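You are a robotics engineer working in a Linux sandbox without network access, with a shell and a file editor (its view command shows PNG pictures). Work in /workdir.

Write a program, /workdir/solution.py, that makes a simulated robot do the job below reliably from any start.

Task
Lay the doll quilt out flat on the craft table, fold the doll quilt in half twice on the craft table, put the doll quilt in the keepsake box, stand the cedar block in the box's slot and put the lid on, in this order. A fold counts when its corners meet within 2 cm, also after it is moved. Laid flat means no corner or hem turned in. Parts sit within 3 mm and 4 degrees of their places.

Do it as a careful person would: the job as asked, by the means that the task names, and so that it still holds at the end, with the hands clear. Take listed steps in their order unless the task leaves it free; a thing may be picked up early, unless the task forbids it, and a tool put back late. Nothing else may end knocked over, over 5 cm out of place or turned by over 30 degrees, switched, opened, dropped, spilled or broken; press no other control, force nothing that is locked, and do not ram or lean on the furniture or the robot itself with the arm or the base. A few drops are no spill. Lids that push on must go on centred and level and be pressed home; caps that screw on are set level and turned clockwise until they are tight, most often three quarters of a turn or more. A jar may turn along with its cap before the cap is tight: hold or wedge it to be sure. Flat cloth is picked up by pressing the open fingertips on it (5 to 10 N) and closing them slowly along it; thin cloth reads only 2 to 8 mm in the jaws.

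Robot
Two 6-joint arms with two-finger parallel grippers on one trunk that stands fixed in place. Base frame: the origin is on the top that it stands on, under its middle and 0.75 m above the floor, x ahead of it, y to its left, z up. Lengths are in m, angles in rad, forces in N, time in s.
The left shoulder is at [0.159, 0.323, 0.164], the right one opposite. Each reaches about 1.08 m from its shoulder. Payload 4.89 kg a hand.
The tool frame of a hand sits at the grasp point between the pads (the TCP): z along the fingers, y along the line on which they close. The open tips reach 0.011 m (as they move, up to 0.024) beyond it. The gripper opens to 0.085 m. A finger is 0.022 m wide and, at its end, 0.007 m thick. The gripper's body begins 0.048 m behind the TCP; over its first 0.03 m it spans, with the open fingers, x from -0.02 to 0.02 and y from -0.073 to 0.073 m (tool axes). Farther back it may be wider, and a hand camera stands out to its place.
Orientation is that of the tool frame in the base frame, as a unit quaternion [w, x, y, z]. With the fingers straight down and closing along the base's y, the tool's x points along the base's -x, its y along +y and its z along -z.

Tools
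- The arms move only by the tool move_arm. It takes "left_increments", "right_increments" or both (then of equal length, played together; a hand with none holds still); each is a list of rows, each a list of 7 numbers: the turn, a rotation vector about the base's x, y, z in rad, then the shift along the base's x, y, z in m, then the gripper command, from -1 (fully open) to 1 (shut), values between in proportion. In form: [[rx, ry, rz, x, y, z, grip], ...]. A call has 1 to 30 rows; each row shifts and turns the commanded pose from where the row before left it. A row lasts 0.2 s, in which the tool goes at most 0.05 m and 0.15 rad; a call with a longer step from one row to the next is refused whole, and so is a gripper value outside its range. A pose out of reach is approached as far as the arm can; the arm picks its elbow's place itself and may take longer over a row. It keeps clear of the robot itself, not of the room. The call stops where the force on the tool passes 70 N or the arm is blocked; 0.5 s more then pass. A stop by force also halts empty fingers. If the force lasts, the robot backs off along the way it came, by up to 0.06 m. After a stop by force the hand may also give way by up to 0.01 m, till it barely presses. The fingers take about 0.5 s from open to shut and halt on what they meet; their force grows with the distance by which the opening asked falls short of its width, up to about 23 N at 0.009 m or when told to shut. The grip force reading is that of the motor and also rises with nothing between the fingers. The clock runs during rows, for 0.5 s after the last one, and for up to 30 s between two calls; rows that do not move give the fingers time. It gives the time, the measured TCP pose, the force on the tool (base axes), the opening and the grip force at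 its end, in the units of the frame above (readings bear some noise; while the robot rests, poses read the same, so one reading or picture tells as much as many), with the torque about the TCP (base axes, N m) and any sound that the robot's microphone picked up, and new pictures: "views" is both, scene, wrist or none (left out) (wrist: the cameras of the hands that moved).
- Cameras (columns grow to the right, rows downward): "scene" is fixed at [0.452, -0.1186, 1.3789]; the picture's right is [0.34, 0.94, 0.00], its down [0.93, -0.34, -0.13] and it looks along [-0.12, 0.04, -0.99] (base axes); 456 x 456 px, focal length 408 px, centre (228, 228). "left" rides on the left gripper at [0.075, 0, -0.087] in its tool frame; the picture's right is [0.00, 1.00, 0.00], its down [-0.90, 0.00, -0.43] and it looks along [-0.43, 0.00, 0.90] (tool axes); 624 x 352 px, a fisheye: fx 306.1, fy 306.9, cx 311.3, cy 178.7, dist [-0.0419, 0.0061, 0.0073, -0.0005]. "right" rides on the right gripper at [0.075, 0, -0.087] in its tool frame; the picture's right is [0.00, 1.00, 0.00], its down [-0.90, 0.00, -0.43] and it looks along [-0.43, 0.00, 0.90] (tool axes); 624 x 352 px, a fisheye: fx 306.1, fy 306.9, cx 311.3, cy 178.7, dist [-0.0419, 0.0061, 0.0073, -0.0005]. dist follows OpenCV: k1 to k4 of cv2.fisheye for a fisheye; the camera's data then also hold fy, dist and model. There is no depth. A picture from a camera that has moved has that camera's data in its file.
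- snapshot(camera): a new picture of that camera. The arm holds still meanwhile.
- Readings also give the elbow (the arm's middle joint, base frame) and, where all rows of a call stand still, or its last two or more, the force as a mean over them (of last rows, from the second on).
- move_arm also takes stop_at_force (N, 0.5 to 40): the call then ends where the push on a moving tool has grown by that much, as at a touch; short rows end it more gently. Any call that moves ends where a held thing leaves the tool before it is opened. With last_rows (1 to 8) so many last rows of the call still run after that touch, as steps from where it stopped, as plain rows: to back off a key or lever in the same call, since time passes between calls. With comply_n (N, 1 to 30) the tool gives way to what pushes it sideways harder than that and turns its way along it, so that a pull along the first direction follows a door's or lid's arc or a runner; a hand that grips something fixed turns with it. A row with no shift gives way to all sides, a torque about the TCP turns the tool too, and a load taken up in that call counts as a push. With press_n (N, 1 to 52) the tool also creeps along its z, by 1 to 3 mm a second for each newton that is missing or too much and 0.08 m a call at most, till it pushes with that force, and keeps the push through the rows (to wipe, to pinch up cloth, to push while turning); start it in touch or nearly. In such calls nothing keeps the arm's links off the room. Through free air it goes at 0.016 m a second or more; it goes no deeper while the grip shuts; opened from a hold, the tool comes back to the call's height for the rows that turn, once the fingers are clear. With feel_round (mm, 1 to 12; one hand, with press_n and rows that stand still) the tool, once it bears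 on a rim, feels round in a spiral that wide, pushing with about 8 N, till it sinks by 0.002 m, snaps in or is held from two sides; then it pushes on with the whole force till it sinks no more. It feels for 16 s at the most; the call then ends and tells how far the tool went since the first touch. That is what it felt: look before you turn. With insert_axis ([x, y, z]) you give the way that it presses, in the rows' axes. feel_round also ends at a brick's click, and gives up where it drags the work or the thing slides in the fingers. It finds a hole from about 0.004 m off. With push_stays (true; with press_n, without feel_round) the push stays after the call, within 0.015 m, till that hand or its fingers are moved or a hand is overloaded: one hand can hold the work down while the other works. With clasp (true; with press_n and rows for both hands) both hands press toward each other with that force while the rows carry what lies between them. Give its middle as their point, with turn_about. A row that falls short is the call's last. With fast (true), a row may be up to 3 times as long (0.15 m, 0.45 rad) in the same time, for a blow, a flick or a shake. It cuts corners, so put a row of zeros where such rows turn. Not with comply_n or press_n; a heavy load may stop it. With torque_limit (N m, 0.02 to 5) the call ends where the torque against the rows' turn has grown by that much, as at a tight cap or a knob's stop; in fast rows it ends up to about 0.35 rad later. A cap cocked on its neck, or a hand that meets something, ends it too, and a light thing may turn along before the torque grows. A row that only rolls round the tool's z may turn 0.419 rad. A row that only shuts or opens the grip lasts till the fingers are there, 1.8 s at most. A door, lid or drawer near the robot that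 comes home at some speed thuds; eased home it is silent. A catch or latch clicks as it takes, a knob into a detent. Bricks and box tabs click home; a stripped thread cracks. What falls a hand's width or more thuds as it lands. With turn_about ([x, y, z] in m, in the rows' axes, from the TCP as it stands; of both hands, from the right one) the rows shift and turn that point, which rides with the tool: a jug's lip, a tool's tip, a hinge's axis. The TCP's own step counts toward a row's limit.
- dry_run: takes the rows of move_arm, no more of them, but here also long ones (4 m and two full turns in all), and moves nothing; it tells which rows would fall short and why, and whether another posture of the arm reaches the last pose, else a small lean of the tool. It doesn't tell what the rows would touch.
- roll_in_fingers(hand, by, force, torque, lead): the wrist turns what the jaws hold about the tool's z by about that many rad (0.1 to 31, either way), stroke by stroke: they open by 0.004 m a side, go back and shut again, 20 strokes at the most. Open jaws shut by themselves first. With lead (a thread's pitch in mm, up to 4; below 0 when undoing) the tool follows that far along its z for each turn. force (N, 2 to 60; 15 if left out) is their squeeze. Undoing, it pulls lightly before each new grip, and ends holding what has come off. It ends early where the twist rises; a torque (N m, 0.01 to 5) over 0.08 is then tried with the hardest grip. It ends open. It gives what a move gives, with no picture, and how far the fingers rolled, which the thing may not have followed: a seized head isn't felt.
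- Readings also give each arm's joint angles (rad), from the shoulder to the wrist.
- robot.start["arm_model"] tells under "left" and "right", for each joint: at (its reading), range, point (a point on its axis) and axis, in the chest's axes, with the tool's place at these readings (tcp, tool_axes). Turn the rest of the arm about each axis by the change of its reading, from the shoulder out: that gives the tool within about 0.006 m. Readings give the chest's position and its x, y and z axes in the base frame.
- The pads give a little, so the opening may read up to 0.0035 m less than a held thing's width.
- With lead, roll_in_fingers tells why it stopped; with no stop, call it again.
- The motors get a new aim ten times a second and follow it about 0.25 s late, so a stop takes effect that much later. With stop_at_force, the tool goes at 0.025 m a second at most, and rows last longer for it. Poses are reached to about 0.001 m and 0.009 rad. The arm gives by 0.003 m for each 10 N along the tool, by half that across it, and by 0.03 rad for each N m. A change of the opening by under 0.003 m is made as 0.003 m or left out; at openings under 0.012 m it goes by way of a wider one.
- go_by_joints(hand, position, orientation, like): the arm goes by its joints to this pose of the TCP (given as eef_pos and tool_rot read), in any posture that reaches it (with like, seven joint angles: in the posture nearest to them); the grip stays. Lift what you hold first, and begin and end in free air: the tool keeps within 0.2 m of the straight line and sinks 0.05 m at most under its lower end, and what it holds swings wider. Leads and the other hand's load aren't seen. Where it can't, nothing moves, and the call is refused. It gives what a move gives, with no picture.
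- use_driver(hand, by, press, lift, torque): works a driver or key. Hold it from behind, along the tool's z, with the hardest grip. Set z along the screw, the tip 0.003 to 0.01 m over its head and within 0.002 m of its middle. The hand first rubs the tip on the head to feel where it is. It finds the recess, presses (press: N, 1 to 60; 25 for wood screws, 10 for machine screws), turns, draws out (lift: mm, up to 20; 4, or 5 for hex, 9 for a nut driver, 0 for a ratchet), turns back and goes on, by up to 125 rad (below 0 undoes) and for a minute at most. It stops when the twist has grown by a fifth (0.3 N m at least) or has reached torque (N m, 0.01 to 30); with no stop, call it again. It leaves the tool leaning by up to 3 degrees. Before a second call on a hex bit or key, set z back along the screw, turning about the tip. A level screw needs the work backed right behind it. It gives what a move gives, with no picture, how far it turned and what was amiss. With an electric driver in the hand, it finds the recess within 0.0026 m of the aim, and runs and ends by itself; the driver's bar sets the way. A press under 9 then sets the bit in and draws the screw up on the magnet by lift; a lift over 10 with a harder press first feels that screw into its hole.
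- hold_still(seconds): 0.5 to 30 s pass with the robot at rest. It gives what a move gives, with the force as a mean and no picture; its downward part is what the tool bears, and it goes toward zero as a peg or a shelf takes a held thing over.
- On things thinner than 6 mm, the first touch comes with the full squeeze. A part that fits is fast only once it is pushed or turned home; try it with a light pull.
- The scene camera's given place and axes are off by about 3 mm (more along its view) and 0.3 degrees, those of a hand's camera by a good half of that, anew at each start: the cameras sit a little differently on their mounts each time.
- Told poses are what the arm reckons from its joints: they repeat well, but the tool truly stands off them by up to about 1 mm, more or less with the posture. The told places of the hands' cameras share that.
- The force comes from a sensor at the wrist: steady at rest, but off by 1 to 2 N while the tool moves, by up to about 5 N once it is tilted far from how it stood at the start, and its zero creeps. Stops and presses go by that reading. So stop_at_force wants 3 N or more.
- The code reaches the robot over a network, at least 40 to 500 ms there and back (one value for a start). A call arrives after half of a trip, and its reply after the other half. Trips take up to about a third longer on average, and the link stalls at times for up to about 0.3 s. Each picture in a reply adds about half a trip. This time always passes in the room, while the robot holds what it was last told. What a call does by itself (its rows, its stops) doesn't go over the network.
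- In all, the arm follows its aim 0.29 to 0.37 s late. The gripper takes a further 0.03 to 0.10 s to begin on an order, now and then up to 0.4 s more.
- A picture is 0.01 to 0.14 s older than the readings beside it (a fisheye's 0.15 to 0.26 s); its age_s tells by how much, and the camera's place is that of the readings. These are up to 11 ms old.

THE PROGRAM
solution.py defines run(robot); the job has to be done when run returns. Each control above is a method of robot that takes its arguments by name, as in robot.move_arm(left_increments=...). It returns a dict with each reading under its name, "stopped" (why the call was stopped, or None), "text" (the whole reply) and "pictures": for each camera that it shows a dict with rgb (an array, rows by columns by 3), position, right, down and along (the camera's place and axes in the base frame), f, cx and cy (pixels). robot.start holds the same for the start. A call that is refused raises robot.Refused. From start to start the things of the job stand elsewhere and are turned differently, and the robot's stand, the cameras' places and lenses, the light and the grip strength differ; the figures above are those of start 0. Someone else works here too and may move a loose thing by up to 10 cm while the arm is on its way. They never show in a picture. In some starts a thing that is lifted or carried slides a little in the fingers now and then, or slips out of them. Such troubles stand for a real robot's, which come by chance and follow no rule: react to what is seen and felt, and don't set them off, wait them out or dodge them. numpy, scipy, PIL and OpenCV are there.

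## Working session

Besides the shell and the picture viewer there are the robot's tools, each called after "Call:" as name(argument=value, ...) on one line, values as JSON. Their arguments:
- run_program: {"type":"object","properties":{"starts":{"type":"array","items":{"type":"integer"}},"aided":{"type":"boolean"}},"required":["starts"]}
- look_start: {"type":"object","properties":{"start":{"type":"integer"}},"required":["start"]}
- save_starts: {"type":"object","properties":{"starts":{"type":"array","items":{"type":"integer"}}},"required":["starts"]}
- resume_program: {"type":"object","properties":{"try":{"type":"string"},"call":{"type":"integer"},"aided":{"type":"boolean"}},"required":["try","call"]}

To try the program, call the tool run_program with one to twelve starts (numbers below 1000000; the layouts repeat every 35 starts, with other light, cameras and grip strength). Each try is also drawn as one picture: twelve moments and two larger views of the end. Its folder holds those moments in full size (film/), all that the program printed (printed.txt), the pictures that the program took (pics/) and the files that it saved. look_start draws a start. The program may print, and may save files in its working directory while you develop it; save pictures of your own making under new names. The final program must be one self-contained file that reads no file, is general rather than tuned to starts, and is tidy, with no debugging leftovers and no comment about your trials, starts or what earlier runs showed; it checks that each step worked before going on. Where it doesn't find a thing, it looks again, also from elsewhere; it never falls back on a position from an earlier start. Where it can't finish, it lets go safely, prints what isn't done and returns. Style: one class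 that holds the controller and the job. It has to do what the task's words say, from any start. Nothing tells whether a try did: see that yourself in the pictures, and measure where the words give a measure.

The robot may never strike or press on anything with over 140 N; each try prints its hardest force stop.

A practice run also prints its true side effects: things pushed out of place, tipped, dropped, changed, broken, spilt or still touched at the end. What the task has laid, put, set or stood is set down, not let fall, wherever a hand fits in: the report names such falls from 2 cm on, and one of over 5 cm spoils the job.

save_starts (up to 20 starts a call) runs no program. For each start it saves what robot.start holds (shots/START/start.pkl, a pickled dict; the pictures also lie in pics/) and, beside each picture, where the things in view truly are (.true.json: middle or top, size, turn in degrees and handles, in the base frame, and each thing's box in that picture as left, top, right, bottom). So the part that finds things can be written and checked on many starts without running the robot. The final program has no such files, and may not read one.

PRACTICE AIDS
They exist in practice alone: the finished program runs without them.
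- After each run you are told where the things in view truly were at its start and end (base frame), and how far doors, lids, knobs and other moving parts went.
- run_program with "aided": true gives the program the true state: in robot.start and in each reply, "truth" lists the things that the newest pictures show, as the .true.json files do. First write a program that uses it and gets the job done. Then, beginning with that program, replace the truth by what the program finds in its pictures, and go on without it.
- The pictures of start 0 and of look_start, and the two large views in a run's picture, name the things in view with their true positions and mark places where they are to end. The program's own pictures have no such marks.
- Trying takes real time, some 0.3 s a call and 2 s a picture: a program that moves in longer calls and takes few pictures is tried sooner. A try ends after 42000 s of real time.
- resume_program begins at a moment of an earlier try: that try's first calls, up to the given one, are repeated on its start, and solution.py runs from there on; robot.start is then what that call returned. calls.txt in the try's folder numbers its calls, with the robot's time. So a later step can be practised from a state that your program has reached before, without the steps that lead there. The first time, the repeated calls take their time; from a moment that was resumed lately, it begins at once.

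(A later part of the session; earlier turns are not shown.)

```bash
cd /workdir && ls && ls src dev && cat src/10_head.py src/20_motion.py src/30_cameras.py
```

```text
dev
pics
runs
shots
solution.py
src
start0
viz
dev:
__pycache__
base.py
build.py
core.py
counter
crop.py
data.py
exp.py
fold1.py
fold2.py
grid.py
harness.py
job.py
lay_box.py
layouts.pkl
mont.py
plan.py
plan2.py
show.py
t_rigid.py
transfer.py
zoom.py

src:
10_head.py
20_motion.py
30_cameras.py
40_find_rigid.py
60_rigid_steps.py
"""Flatten the doll quilt, fold it twice, box it, stand the cedar block in the slot, put the lid on.

Lengths are in metres and angles in degrees, in the base frame. The pose of a hand is
[x, y, z, spin, lean_x, lean_y]: the fingers point down and close across the bearing `spin`,
and the hand's body then leans toward the vector `lean` by that vector's length.
The place of a thing is [x, y, yaw].
"""
import cv2
import numpy as np
from scipy.optimize import least_squares
from scipy.sparse.csgraph import shortest_path
from scipy.spatial.transform import Rotation

HANDS = ("left", "right")
SIDE = {"left": 1, "right": -1}
ARM_BASE = np.array([0.06, 0.42])            # the left arm's; the right one's is mirrored
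CAMERA_MOUNT = np.array([0.075, 0.0, -0.087])
OPEN = 0.085

QUILT = 0.375                                # side of the square quilt
BOX_HALF = np.array([0.133, 0.153])          # half sides of the box and of its lid
RIM_Z = 0.064
FLOOR_Z = 0.006
LID_Z = 0.014                                # top face of the lid while it lies on the table
SLOT_OFFSET = 0.1215                         # from the box's middle, along its long side
SLOT_Z = 0.02
BLOCK = np.array([0.05, 0.018, 0.044])

# How the table is shared out while the quilt is worked on.
WORK = np.array([0.455, 0.05])
BOX_ASIDE = np.array([0.52, -0.315, 0.0])
LID_ASIDE = np.array([0.33, 0.55])
HANDOVER = np.array([0.46, 0.17])


def unit(angle):
    return np.stack([np.cos(np.radians(angle)), np.sin(np.radians(angle))], -1)


def bearing(vector):
    return np.degrees(np.arctan2(vector[..., 1], vector[..., 0]))


def wrap(angle, period=360.0):
    return (angle + period / 2) % period - period / 2


def length(vector):
    return np.linalg.norm(vector, axis=-1)


def placed(place, points):
    """Points given in a thing's own axes, in the base frame."""
    return place[:2] + np.asarray(points) @ np.array([unit(place[2]), unit(place[2] + 90)])


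def attitude(spin, lean_x=0.0, lean_y=0.0):
    """The tool's axes as the columns of a matrix."""
    lean = Rotation.from_rotvec([-lean_y, lean_x, 0.0], degrees=True)
    return (lean * Rotation.from_euler("ZY", [spin, 180], degrees=True)).as_matrix()


class Job:
    """The controller and the job. A step that fails its check raises RuntimeError."""

    def __init__(self, robot):
        self.robot = robot
        self.state = robot.hold_still(seconds=0.5)
        self.jaw = {hand: OPEN for hand in HANDS}
        self.tint = {}
        self.box = np.array([0.48, -0.25])       # where to look first; yaws are added once they are seen
        self.lid = np.array([0.42, 0.4])
    # ------------------------------------------------------------------ motion

    def pose(self, hand):
        w, x, y, z = self.state[hand + "_tool_rot"]
        axes = Rotation.from_quat([x, y, z, w]).as_matrix()
        lean = unit(bearing(-axes[:2, 2])) * np.degrees(np.arccos(np.clip(-axes[2, 2], -1, 1)))
        spin = bearing((attitude(0, *lean).T @ axes)[:2, 0] * [1, -1])
        joints = np.degrees(self.state[hand + "_joint angles"])
        wound = SIDE[hand] * (joints[6] - joints[0])
        return np.array([*self.state[hand + "_eef_pos"], wound + wrap(spin - wound), *lean])

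    def opening(self, hand):
        return self.state[hand + "_opening"]

    @staticmethod
    def heading(hand, point):
        """The spin at which the wrist is in the middle of its range over this point."""
        offset = np.asarray(point[:2]) - ARM_BASE * [1, SIDE[hand]]
        return bearing(offset) + SIDE[hand] * np.degrees(np.arcsin(0.133 / max(length(offset), 0.2)))

    def spin_for(self, hand, point, spin, period=360.0):
        middle = self.heading(hand, point)
        return middle + np.clip(wrap(spin - middle, period), -165, 165)

    @staticmethod
    def overhang(width):
        """How far the fingertips reach beyond the tool point at this opening."""
        return np.sqrt(0.057 ** 2 - (width / 2 - 0.006) ** 2) - 0.033

    def tip_at(self, point, z, spin, lean=(0, 0), width=0.0, finger=None):
        """The pose with the fingertips, or the one on the side `finger`, at this point."""
        axes = attitude(spin, *lean)
        position = np.array([*point, z]) - axes[:, 2] * self.overhang(width)
        if finger is not None:
            position -= np.sign(axes[:2, 1] @ finger) * axes[:, 1] * width / 2
        return np.array([*position, spin, *lean])

    @staticmethod
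    def row(start, end, width):
        turn = Rotation.from_matrix(attitude(*end[3:]) @ attitude(*start[3:]).T).as_rotvec()
        grip = float(np.clip(1 - 2 * width / OPEN, -1, 1))
        return [*turn.tolist(), *(end - start)[:3].tolist(), grip]

    def play(self, steps, **options):
        """Runs, for each hand, a list of (pose, opening) that begins where the hand is aimed.

        Tells whether all rows ran.
        """
        rows = {hand: [self.row(a[0], *b) for a, b in zip(s, s[1:])] for hand, s in steps.items()}
        for hand, s in steps.items():
            self.jaw[hand] = s[-1][1]
        for first in range(0, len(next(iter(rows.values()))), 30):
            part = {hand + "_increments": r[first:first + 30] for hand, r in rows.items()}
            self.state = self.robot.move_arm(**part, **options)
            if self.state["stopped"]:
                return False
        return True

    def try_move(self, paths, speed=0.2, jaw=None, wait=0, **options):
        """Takes the hands in step through their poses and tells whether they got there."""
        paths = {hand: np.vstack([self.pose(hand), path]) for hand, path in paths.items()}
        legs = np.abs(np.diff(list(paths.values()), axis=1))
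        turn = legs[..., 3] + length(legs[..., 4:])
        counts = np.ceil(np.maximum(length(legs[..., :3]) / (0.2 * speed), turn / 8).max(0) + 1e-6)
        steps = {}
        for hand, path in paths.items():
            poses = [path[0]]
            for start, end, count in zip(path, path[1:], counts):
                poses += list(np.linspace(start, end, int(count) + 1)[1:])
            width = self.jaw[hand] if jaw is None else jaw
            steps[hand] = [(pose, width) for pose in poses + poses[-1:] * wait]
        return self.play(steps, **options) and all(
            length(self.pose(hand)[:3] - path[-1, :3]) < 0.012 for hand, path in paths.items())

    def move(self, paths, **options):
        if not self.try_move(paths, **options):
            raise RuntimeError(self.state["stopped"] or "a hand did not reach its pose")

    def shifted(self, hand, x=0.0, y=0.0, z=0.0):
        return self.pose(hand) + [x, y, z, 0, 0, 0]

    def travel(self, goals, height=0.16, **options):
        """Goes up, over and down to the goals."""
        paths = {}
        for hand, goal in goals.items():
            start, goal = self.pose(hand), np.asarray(goal, float)
            paths[hand] = [np.maximum(pose, [-1, -1, height, -999, -99, -99]) for pose in (start, goal)] + [goal]
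        self.move(paths, **options)

    def park(self, *hands):
        self.travel({hand: [0.45, 0.56 * SIDE[hand], 0.3, 0, 0, 0] for hand in hands}, height=0.2)

    def grip(self, hands, width, rows=4):
        self.play({hand: [(self.pose(hand), width)] * (rows + 1) for hand in hands})

    def touch(self, hand, depth, force=4.0):
        """Lowers the hand till it meets something, and tells whether it did."""
        self.try_move({hand: self.shifted(hand, z=-depth)}, stop_at_force=force)
        return bool(self.state["stopped"])

    def wrench(self, hand):
        return np.array([self.state[hand + "_wrist_force"], self.state[hand + "_torque"]])
    # ------------------------------------------------------------------ cameras

    @staticmethod
    def project(picture, points):
        offset = points - picture["position"]
        x, y, z = (offset @ picture[axis] for axis in ("right", "down", "along"))
        radius = np.hypot(x, y) + 1e-12
        angle = np.minimum(np.arctan2(radius, z), 1.5)
        scale = angle * np.polyval([*picture["dist"][::-1], 1], angle ** 2) / radius
        return np.stack([picture["cx"] + picture["f"] * x * scale,
                         picture["cy"] + picture["fy"] * y * scale], -1) - 0.5

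    def sample(self, picture, points, z):
        """(redness, blueness, brightness) against the table's at points of a level plane; 0 if unseen."""
        points = np.concatenate([points, np.full(points.shape[:-1] + (1,), z)], -1)
        pixels = self.project(picture, points).astype(np.float32).reshape(len(points), -1, 2)
        return cv2.remap(picture["colour"], pixels, None, cv2.INTER_LINEAR).reshape(points.shape)

    @staticmethod
    def grid(centre, half, step):
        offsets = [np.arange(-h, h + step / 2, step) for h in np.broadcast_to(half, 2)]
        return np.asarray(centre[:2]) + np.stack(np.meshgrid(*offsets, indexing="ij"), -1)

    def develop(self, hand, picture):
        """Adds to a picture its colours as log ratios, with the camera's tint of the table taken off."""
        for key in ("position", "right", "down", "along"):
            picture[key] = np.asarray(picture[key], float)
        log = np.log(cv2.GaussianBlur(picture["rgb"].astype(np.float32), (0, 0), 0.6) + 8)
        red, green, blue = np.moveaxis(log, -1, 0)
        picture["colour"] = np.dstack([red - green, blue - green, green])
        if hand not in self.tint:
            seen = self.sample(picture, self.grid((0.38, 0.08), (0.28, 0.52), 0.005), 0).reshape(-1, 3)
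            seen = seen[(seen[:, 0] < 0.27) & (seen[:, 1] < 0) & (seen[:, 2] > 4.2)]
            self.tint[hand] = np.median(seen, 0)
        picture["colour"] -= self.tint[hand]
        return picture

    def snap(self, hand):
        self.state = self.robot.hold_still(seconds=0.5)
        return self.develop(hand, dict(self.robot.snapshot(camera=hand)["pictures"][hand]))

    def look(self, hand, spot, height, spin=None):
        """A picture from straight above the spot, which then lies clear of the open fingers."""
        spin = self.spin_for(hand, spot, self.heading(hand, spot) + 90 * SIDE[hand] if spin is None else spin)
        lean = 13 * unit(spin)
        position = np.array([*spot[:2], height]) - attitude(spin, *lean) @ CAMERA_MOUNT
        self.travel({hand: [*position, spin, *lean]}, height=min(0.2, position[2]), jaw=OPEN)
        return self.snap(hand)

    @staticmethod
    def wood(colour):
        red, blue = colour[..., 0], colour[..., 1]
        return np.clip(np.minimum(red + blue, 3 * red) / 0.2, 0, 1)
```

```bash
cd /workdir && cat src/40_find_rigid.py src/60_rigid_steps.py solution.py dev/harness.py dev/build.py
```

```text
    # ------------------------------------------------------------------ finding box, lid and block

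    def match_outline(self, picture, z, spot):
        """The rough place of the box's or the lid's outline near the spot, or None."""
        points = self.grid(spot, 0.44, 0.005)
        wood = self.wood(self.sample(picture, points, z)) * (points[..., 0] > 0.12)
        offsets = self.grid((0, 0), 0.23, 0.005)
        best, score = None, 0.4
        for yaw in range(0, 180, 5):
            beyond = np.max(np.abs(placed(np.array([0, 0, -yaw]), offsets)) - BOX_HALF, -1)
            inner, outer = (beyond < 0) & (beyond > -0.03), (beyond > 0) & (beyond < 0.02)
            match = cv2.filter2D(wood, -1, inner / inner.sum() - outer / outer.sum(),
                                 borderType=cv2.BORDER_CONSTANT)
            match[length(points - spot[:2]) > 0.25] = 0
            if match.max() > score:
                best, score = np.array([*points.reshape(-1, 2)[match.argmax()], yaw]), match.max()
        return best

    def fit_outline(self, picture, z, place):
        """Fits the outline's four edges; gives the place and the share of the edges that agree."""
        normals = np.repeat([(1, 0), (-1, 0), (0, 1), (0, -1)], 20, 0)
        tangents = normals[:, ::-1] * [-1, 1]
        edge = (normals + tangents * np.tile(np.linspace(-0.9, 0.9, 20), 4)[:, None]) * BOX_HALF
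        model = np.column_stack([normals, (tangents * -edge).sum(1), np.ones(len(edge))])
        for reach in (0.02, 0.008):
            across = np.arange(-reach, reach, 0.0005)
            points = (edge[:, None, None] + normals[:, None, None] * across[:, None, None]
                      + tangents[:, None, None] * np.linspace(-0.005, 0.005, 7)[:, None])
            colour = self.sample(picture, placed(place, points), z).mean(2)
            profile = np.clip(colour[..., 0] + colour[..., 1], -0.05, 0.35)
            slope = cv2.GaussianBlur(-np.gradient(profile, axis=1), (13, 1), 2.5)
            found = across[slope.argmax(1)]
            fit = least_squares(lambda p: model @ p - found, np.zeros(4), loss="cauchy", f_scale=0.001)
            place = np.array([*placed(place, fit.x[:2]), place[2] + np.degrees(fit.x[2])])
        self.dev_grow = fit.x[3]
        return place, np.mean((np.abs(fit.fun) < 0.002) & (slope.max(1) > 0.005)) * (abs(fit.x[3]) < 0.006)

    def has_knob(self, picture, z, place):
        ring = unit(np.arange(0, 360, 15))[None]
        knob, around = (self.sample(picture, place[:2] + ring * radius, z)[0] for radius in (0.007, 0.07))
        return (np.median(around[:, 0] + around[:, 1]) - np.median(knob[:, 0] + knob[:, 1]) > 0.1
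                and np.mean(self.wood(around) > 0.3) > 0.7)

    def toward_slot(self, picture, box):
        """The empty box's place, with the yaw chosen so that the slot lies on its +y side."""
        points = self.grid((0, SLOT_OFFSET), (0.036, 0.007), 0.001)

        def crossings(place):
            shade = np.median(self.sample(picture, placed(place, points), SLOT_Z)[..., 2], 1)
            return np.sum((shade[2:] - shade[:-2]) ** 2)

        return max(box, box + [0, 0, 180], key=crossings)

    def find(self, hand, spot, lid, z, exact=False):
        """The place of the lid or the box whose outline lies at height z, looked for about the spot.

        An exact place is the mean of two views half a turn apart, in which the errors of the
        camera's mounting cancel.
        """
        for step in ((0, 0), (0.06, -0.12), (0.06, 0.12), (0, 0)):
            aim, spin = np.asarray(spot[:2]) + step, None
            for _ in range(3):
                picture = self.look(hand, aim, z + 0.4, spin)
                place = self.match_outline(picture, z, aim)
                if place is None:
                    break
                place, share = self.fit_outline(picture, z, place)
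                if share > 0.6 and length(place[:2] - aim) < 0.07 and self.has_knob(picture, z, place) == lid:
                    if len(spot) > 2:
                        place[2] = spot[2] + wrap(place[2] - spot[2], 180)
                    elif not lid:
                        place = self.toward_slot(picture, place)
                    if not exact:
                        return place
                    views = [self.fit_outline(self.look(hand, place, z + 0.36, place[2] + turn), z, place)
                             for turn in (0, 180)]
                    if min(share for _, share in views) > 0.6:
                        return np.mean([place for place, _ in views], 0)
                aim, spin = place[:2], self.spin_for(hand, place, place[2], 180)
        raise RuntimeError("the %s was not found" % ("lid" if lid else "box"))

    def find_box(self, exact=False):
        self.box = self.find("right", self.box, False, RIM_Z, exact)

    def find_lid(self, hand, exact=False):
        self.lid = self.find(hand, self.lid, True, LID_Z, exact)

    def block_pixels(self, picture, spot, within):
        """The pixels of the cedar-coloured patch of the block's size nearest to the spot, or None."""
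        red, blue = picture["colour"][..., 0], picture["colour"][..., 1]
        cedar = ((red > 0.17) & (red + blue > 0.1) & (blue < 0.1)).astype(np.uint8)
        for place, z in ((self.lid, LID_Z), (self.box, RIM_Z)):
            points = placed(place, self.grid((0, 0), BOX_HALF + 0.004, 0.002)).reshape(-1, 2)
            for level in (0, z):
                pixels = self.project(picture, np.insert(points, 2, level, 1)).astype(np.int32)
                cv2.polylines(cedar, pixels[:, None, None].repeat(2, 1), False, 0, 4)
        cedar = cv2.morphologyEx(cedar, cv2.MORPH_OPEN, np.ones((4, 4)))
        count, labels, stats, middles = cv2.connectedComponentsWithStats(cedar)
        scale = length(picture["position"] - [*spot[:2], 0.03]) / picture["f"]
        area = stats[:, cv2.CC_STAT_AREA] * scale ** 2
        off = length(middles - self.project(picture, np.array([*spot[:2], 0.03]))) * scale
        fitting = [i for i in range(1, count) if 0.0005 < area[i] < 0.005 and off[i] < within]
        return np.argwhere(labels == min(fitting, key=off.__getitem__))[:, ::-1] if fitting else None

    def fit_block(self, views, spot):
        """The block's middle and axes (length, thickness, height) that match its outline in all views."""
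        corners = BLOCK / 2 * np.array([(i, j, k) for i in (-1, 1) for j in (-1, 1) for k in (-1, 1)])
        directions = unit(np.arange(0, 360, 15)).T
        extents = [(pixels @ directions).max(0) for _, pixels in views]

        def misfit(p):
            points = p[:3] * 0.1 + Rotation.from_rotvec(p[3:6]).apply(corners)
            return np.concatenate([(self.project(picture, points) @ directions).max(0) + p[6] - extent
                                   for (picture, _), extent in zip(views, extents)])

        guesses = [Rotation.from_euler("ZXY", [yaw, *tip], degrees=True).as_rotvec()
                   for yaw in range(0, 180, 45) for tip in ((0, 0), (90, 0), (0, 90))]
        fit = min((least_squares(misfit, [*np.multiply(spot, 10), 0.2, *guess, 0], loss="soft_l1", max_nfev=40)
                   for guess in guesses), key=lambda fit: fit.cost)
        self.dev_fit = np.median(np.abs(fit.fun)), fit.x[6]
        if np.median(np.abs(fit.fun)) > 1.5 or abs(fit.x[6]) > 3:
            return None
        return fit.x[:3] * 0.1, Rotation.from_rotvec(fit.x[3:6]).as_matrix()

    def spot_block(self, hand, places):
        """Roughly where the block is, seen from the first of these places that shows it."""
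        for place in places:
            picture = self.look(hand, place, 0.42)
            pixels = self.block_pixels(picture, place, 0.25)
            if pixels is not None:
                points = self.grid(place, 0.35, 0.003).reshape(-1, 2)
                off = length(self.project(picture, np.insert(points, 2, 0.025, 1)) - pixels.mean(0))
                return points[off.argmin()]
        raise RuntimeError("the cedar block was not found")

    def measure_block(self, hand, spot):
        """The block's middle and axes, from three views round the spot."""
        views = []
        for turn in (-120, 0, 120):
            self.travel({hand: [*spot, 0.15, self.heading(hand, spot) + turn, 0, 0]}, height=0.15, jaw=OPEN)
            picture = self.snap(hand)
            views.append((picture, self.block_pixels(picture, spot, 0.04)))
        block = None if any(pixels is None for _, pixels in views) else self.fit_block(views, spot)
        if block is None:
            raise RuntimeError("the cedar block could not be measured")
        return block
    # ------------------------------------------------------------------ box, lid and block

    def slide_box(self, goal):
        """Takes the box by a long wall and slides it to the goal."""
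        for _ in range(5):
            self.find_box()
            turn = wrap(goal[2] - self.box[2], 180)
            if length(goal[:2] - self.box[:2]) < 0.015 and abs(turn) < 5:
                return
            outward = self.box[2] + (180 if abs(wrap(self.box[2] + turn / 2)) > 90 else 0)
            spin = self.spin_for("right", self.box, outward + 90 + turn / 2, 180) - turn / 2
            path = [[*(self.box[:2] + (goal[:2] - self.box[:2]) * min(1, 2 * t)
                       + unit(outward + turn * t) * (BOX_HALF[0] - 0.004)), RIM_Z - 0.004, spin + turn * t, 0, 0]
                    for t in np.linspace(0, 1, 9)]
            self.travel({"right": np.add(path[0], [0, 0, 0.04, 0, 0, 0])}, jaw=0.035)
            if not self.touch("right", 0.04, force=8):
                self.grip(["right"], 0)
                if 0.004 < self.opening("right") < 0.014:
                    self.try_move({"right": path[1:]}, speed=0.06)
                    self.box = np.array([*goal[:2], self.box[2] + turn])
                self.grip(["right"], 0.035)
            self.move({"right": self.shifted("right", z=0.08)})
        raise RuntimeError("the box could not be slid to its place")

    def take_knob(self, hand, z, spin):
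        """Takes the lid, whose top lies at height z, by its knob."""
        self.travel({hand: [*self.lid[:2], z + 0.06, spin, 0, 0]}, jaw=0.055)
        if self.touch(hand, 0.034, force=8):
            raise RuntimeError("the fingers met something over the lid")
        self.grip([hand], 0)
        if not 0.012 < self.opening(hand) < 0.04:
            raise RuntimeError("the lid's knob is not in the fingers")

    def set_down(self, hand, depth, width):
        """Lowers what the hand holds till it is borne, lets go and draws back."""
        if not self.touch(hand, depth):
            raise RuntimeError("nothing bore what was being set down")
        self.grip([hand], width)
        pose = self.pose(hand)
        self.move({hand: self.shifted(hand, *(attitude(*pose[3:])[:, 2] * -0.06))}, speed=0.1)

    def carry_lid(self, goal):
        """Moves the lid over the table with the left hand."""
        self.find_lid("left")
        turn = wrap(goal[2] - self.lid[2], 180) if len(goal) > 2 else 0
        spin = self.spin_for("left", self.lid, self.heading("left", goal) - turn / 2)
        self.take_knob("left", LID_Z, spin)
        z = self.pose("left")[2]
        self.move({"left": [[*self.lid[:2], z + 0.07, spin, 0, 0], [*goal[:2], z + 0.07, spin + turn, 0, 0],
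                            [*goal[:2], z + 0.01, spin + turn, 0, 0]]}, speed=0.1)
        self.lid = np.array([*goal[:2], self.lid[2] + turn])
        self.set_down("left", 0.025, 0.055)
import sys;sys.path.insert(0,'/workdir/dev')
from harness import *
def run(robot):
    R=Spy(robot);J=Job(R)
    J.park(*HANDS);J.find_box(True);print('box',err(J,'keepsake box',J.box,360),J.dev_grow);home=J.box.copy()
    J.slide_box(BOX_ASIDE);print('aside',J.box,R.n)
    J.slide_box(home);print('home',J.box-home,R.n);J.park('right')
    J.find_lid('left',True);print('lid',err(J,'keepsake box lid',J.lid),J.dev_grow)
    J.travel({'left':[*(J.lid[:2]+[0.05,0]),0.06,0,0,0]},jaw=0);J.touch('left',0.04);print('lid top',J.pose('left')[2]-0.024)
    J.take_knob('left',LID_Z,0);print(st(J,'left'))
    J.move({'left':J.shifted('left',z=0.2)},wait=3);print(st(J,'left'))
    J.move({'right':[0.45,-0.05,0.2,90,0,-45]});J.snap('right');J.park('right')
    J.move({'left':J.shifted('left',z=-0.19)});J.set_down('left',0.03,0.055)
    s=J.spot_block('left',[(0.6,0.38)]);c,A=J.measure_block('left',s);t=R.truth['cedar block']
    print('block',(c-t['centre'])*1000,A[2],wrap(bearing(A[:2,0])-t['yaw'],180),t['tilt'],J.dev_fit)
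import sys,pickle,time;sys.path.insert(0,'/workdir/dev')
from job import *
import job
np.set_printoptions(precision=3,suppress=True,linewidth=200)
def variant():
    f='/workdir/dev/counter';n=int(open(f).read());open(f,'w').write(str(n+1));return n
class Spy:
    def __init__(s,r): s.r=r;s.start=r.start;s.Refused=r.Refused;s.truth={};s.n=0;s.tag='';s.log=open('log.txt','w')
    def note(s,*a): print(*a,file=s.log,flush=True)
    def __getattr__(s,name):
        def f(**k):
            o=getattr(s.r,name)(**k)
            for t in o.get('truth') or []:
                if 'centre' in t: s.truth[t['name']]=t
            if name=='snapshot':
                s.n+=1;pickle.dump(o,open(f'p{s.n:02d}_{s.tag}.pkl','wb'))
            for l in o['text'].split('\n'):
                if 'reach' in l or 'sound' in l or 'heard' in l: s.note('   !',s.n,s.tag,l[:160])
            if o.get('stopped') and 'as was asked' not in o['stopped']: s.note('   stopped',s.n,s.tag,o['stopped'][:120])
            return o
        return f
def err(J,name,place,period=180):
    t=J.robot.truth.get(name)
    return t and np.round([*(place[:2]-t['centre'][:2])*1000,wrap(place[2]-t['yaw'],period)],1)
def st(J,h): return f"{h[0]} {J.pose(h)} f{J.state[h+'_wrist_force']} t{J.state[h+'_torque']} w{J.opening(h)}"
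import glob
open('/workdir/dev/job.py','w').write('\n'.join(open(f).read() for f in sorted(glob.glob('/workdir/src/*.py'))))
```

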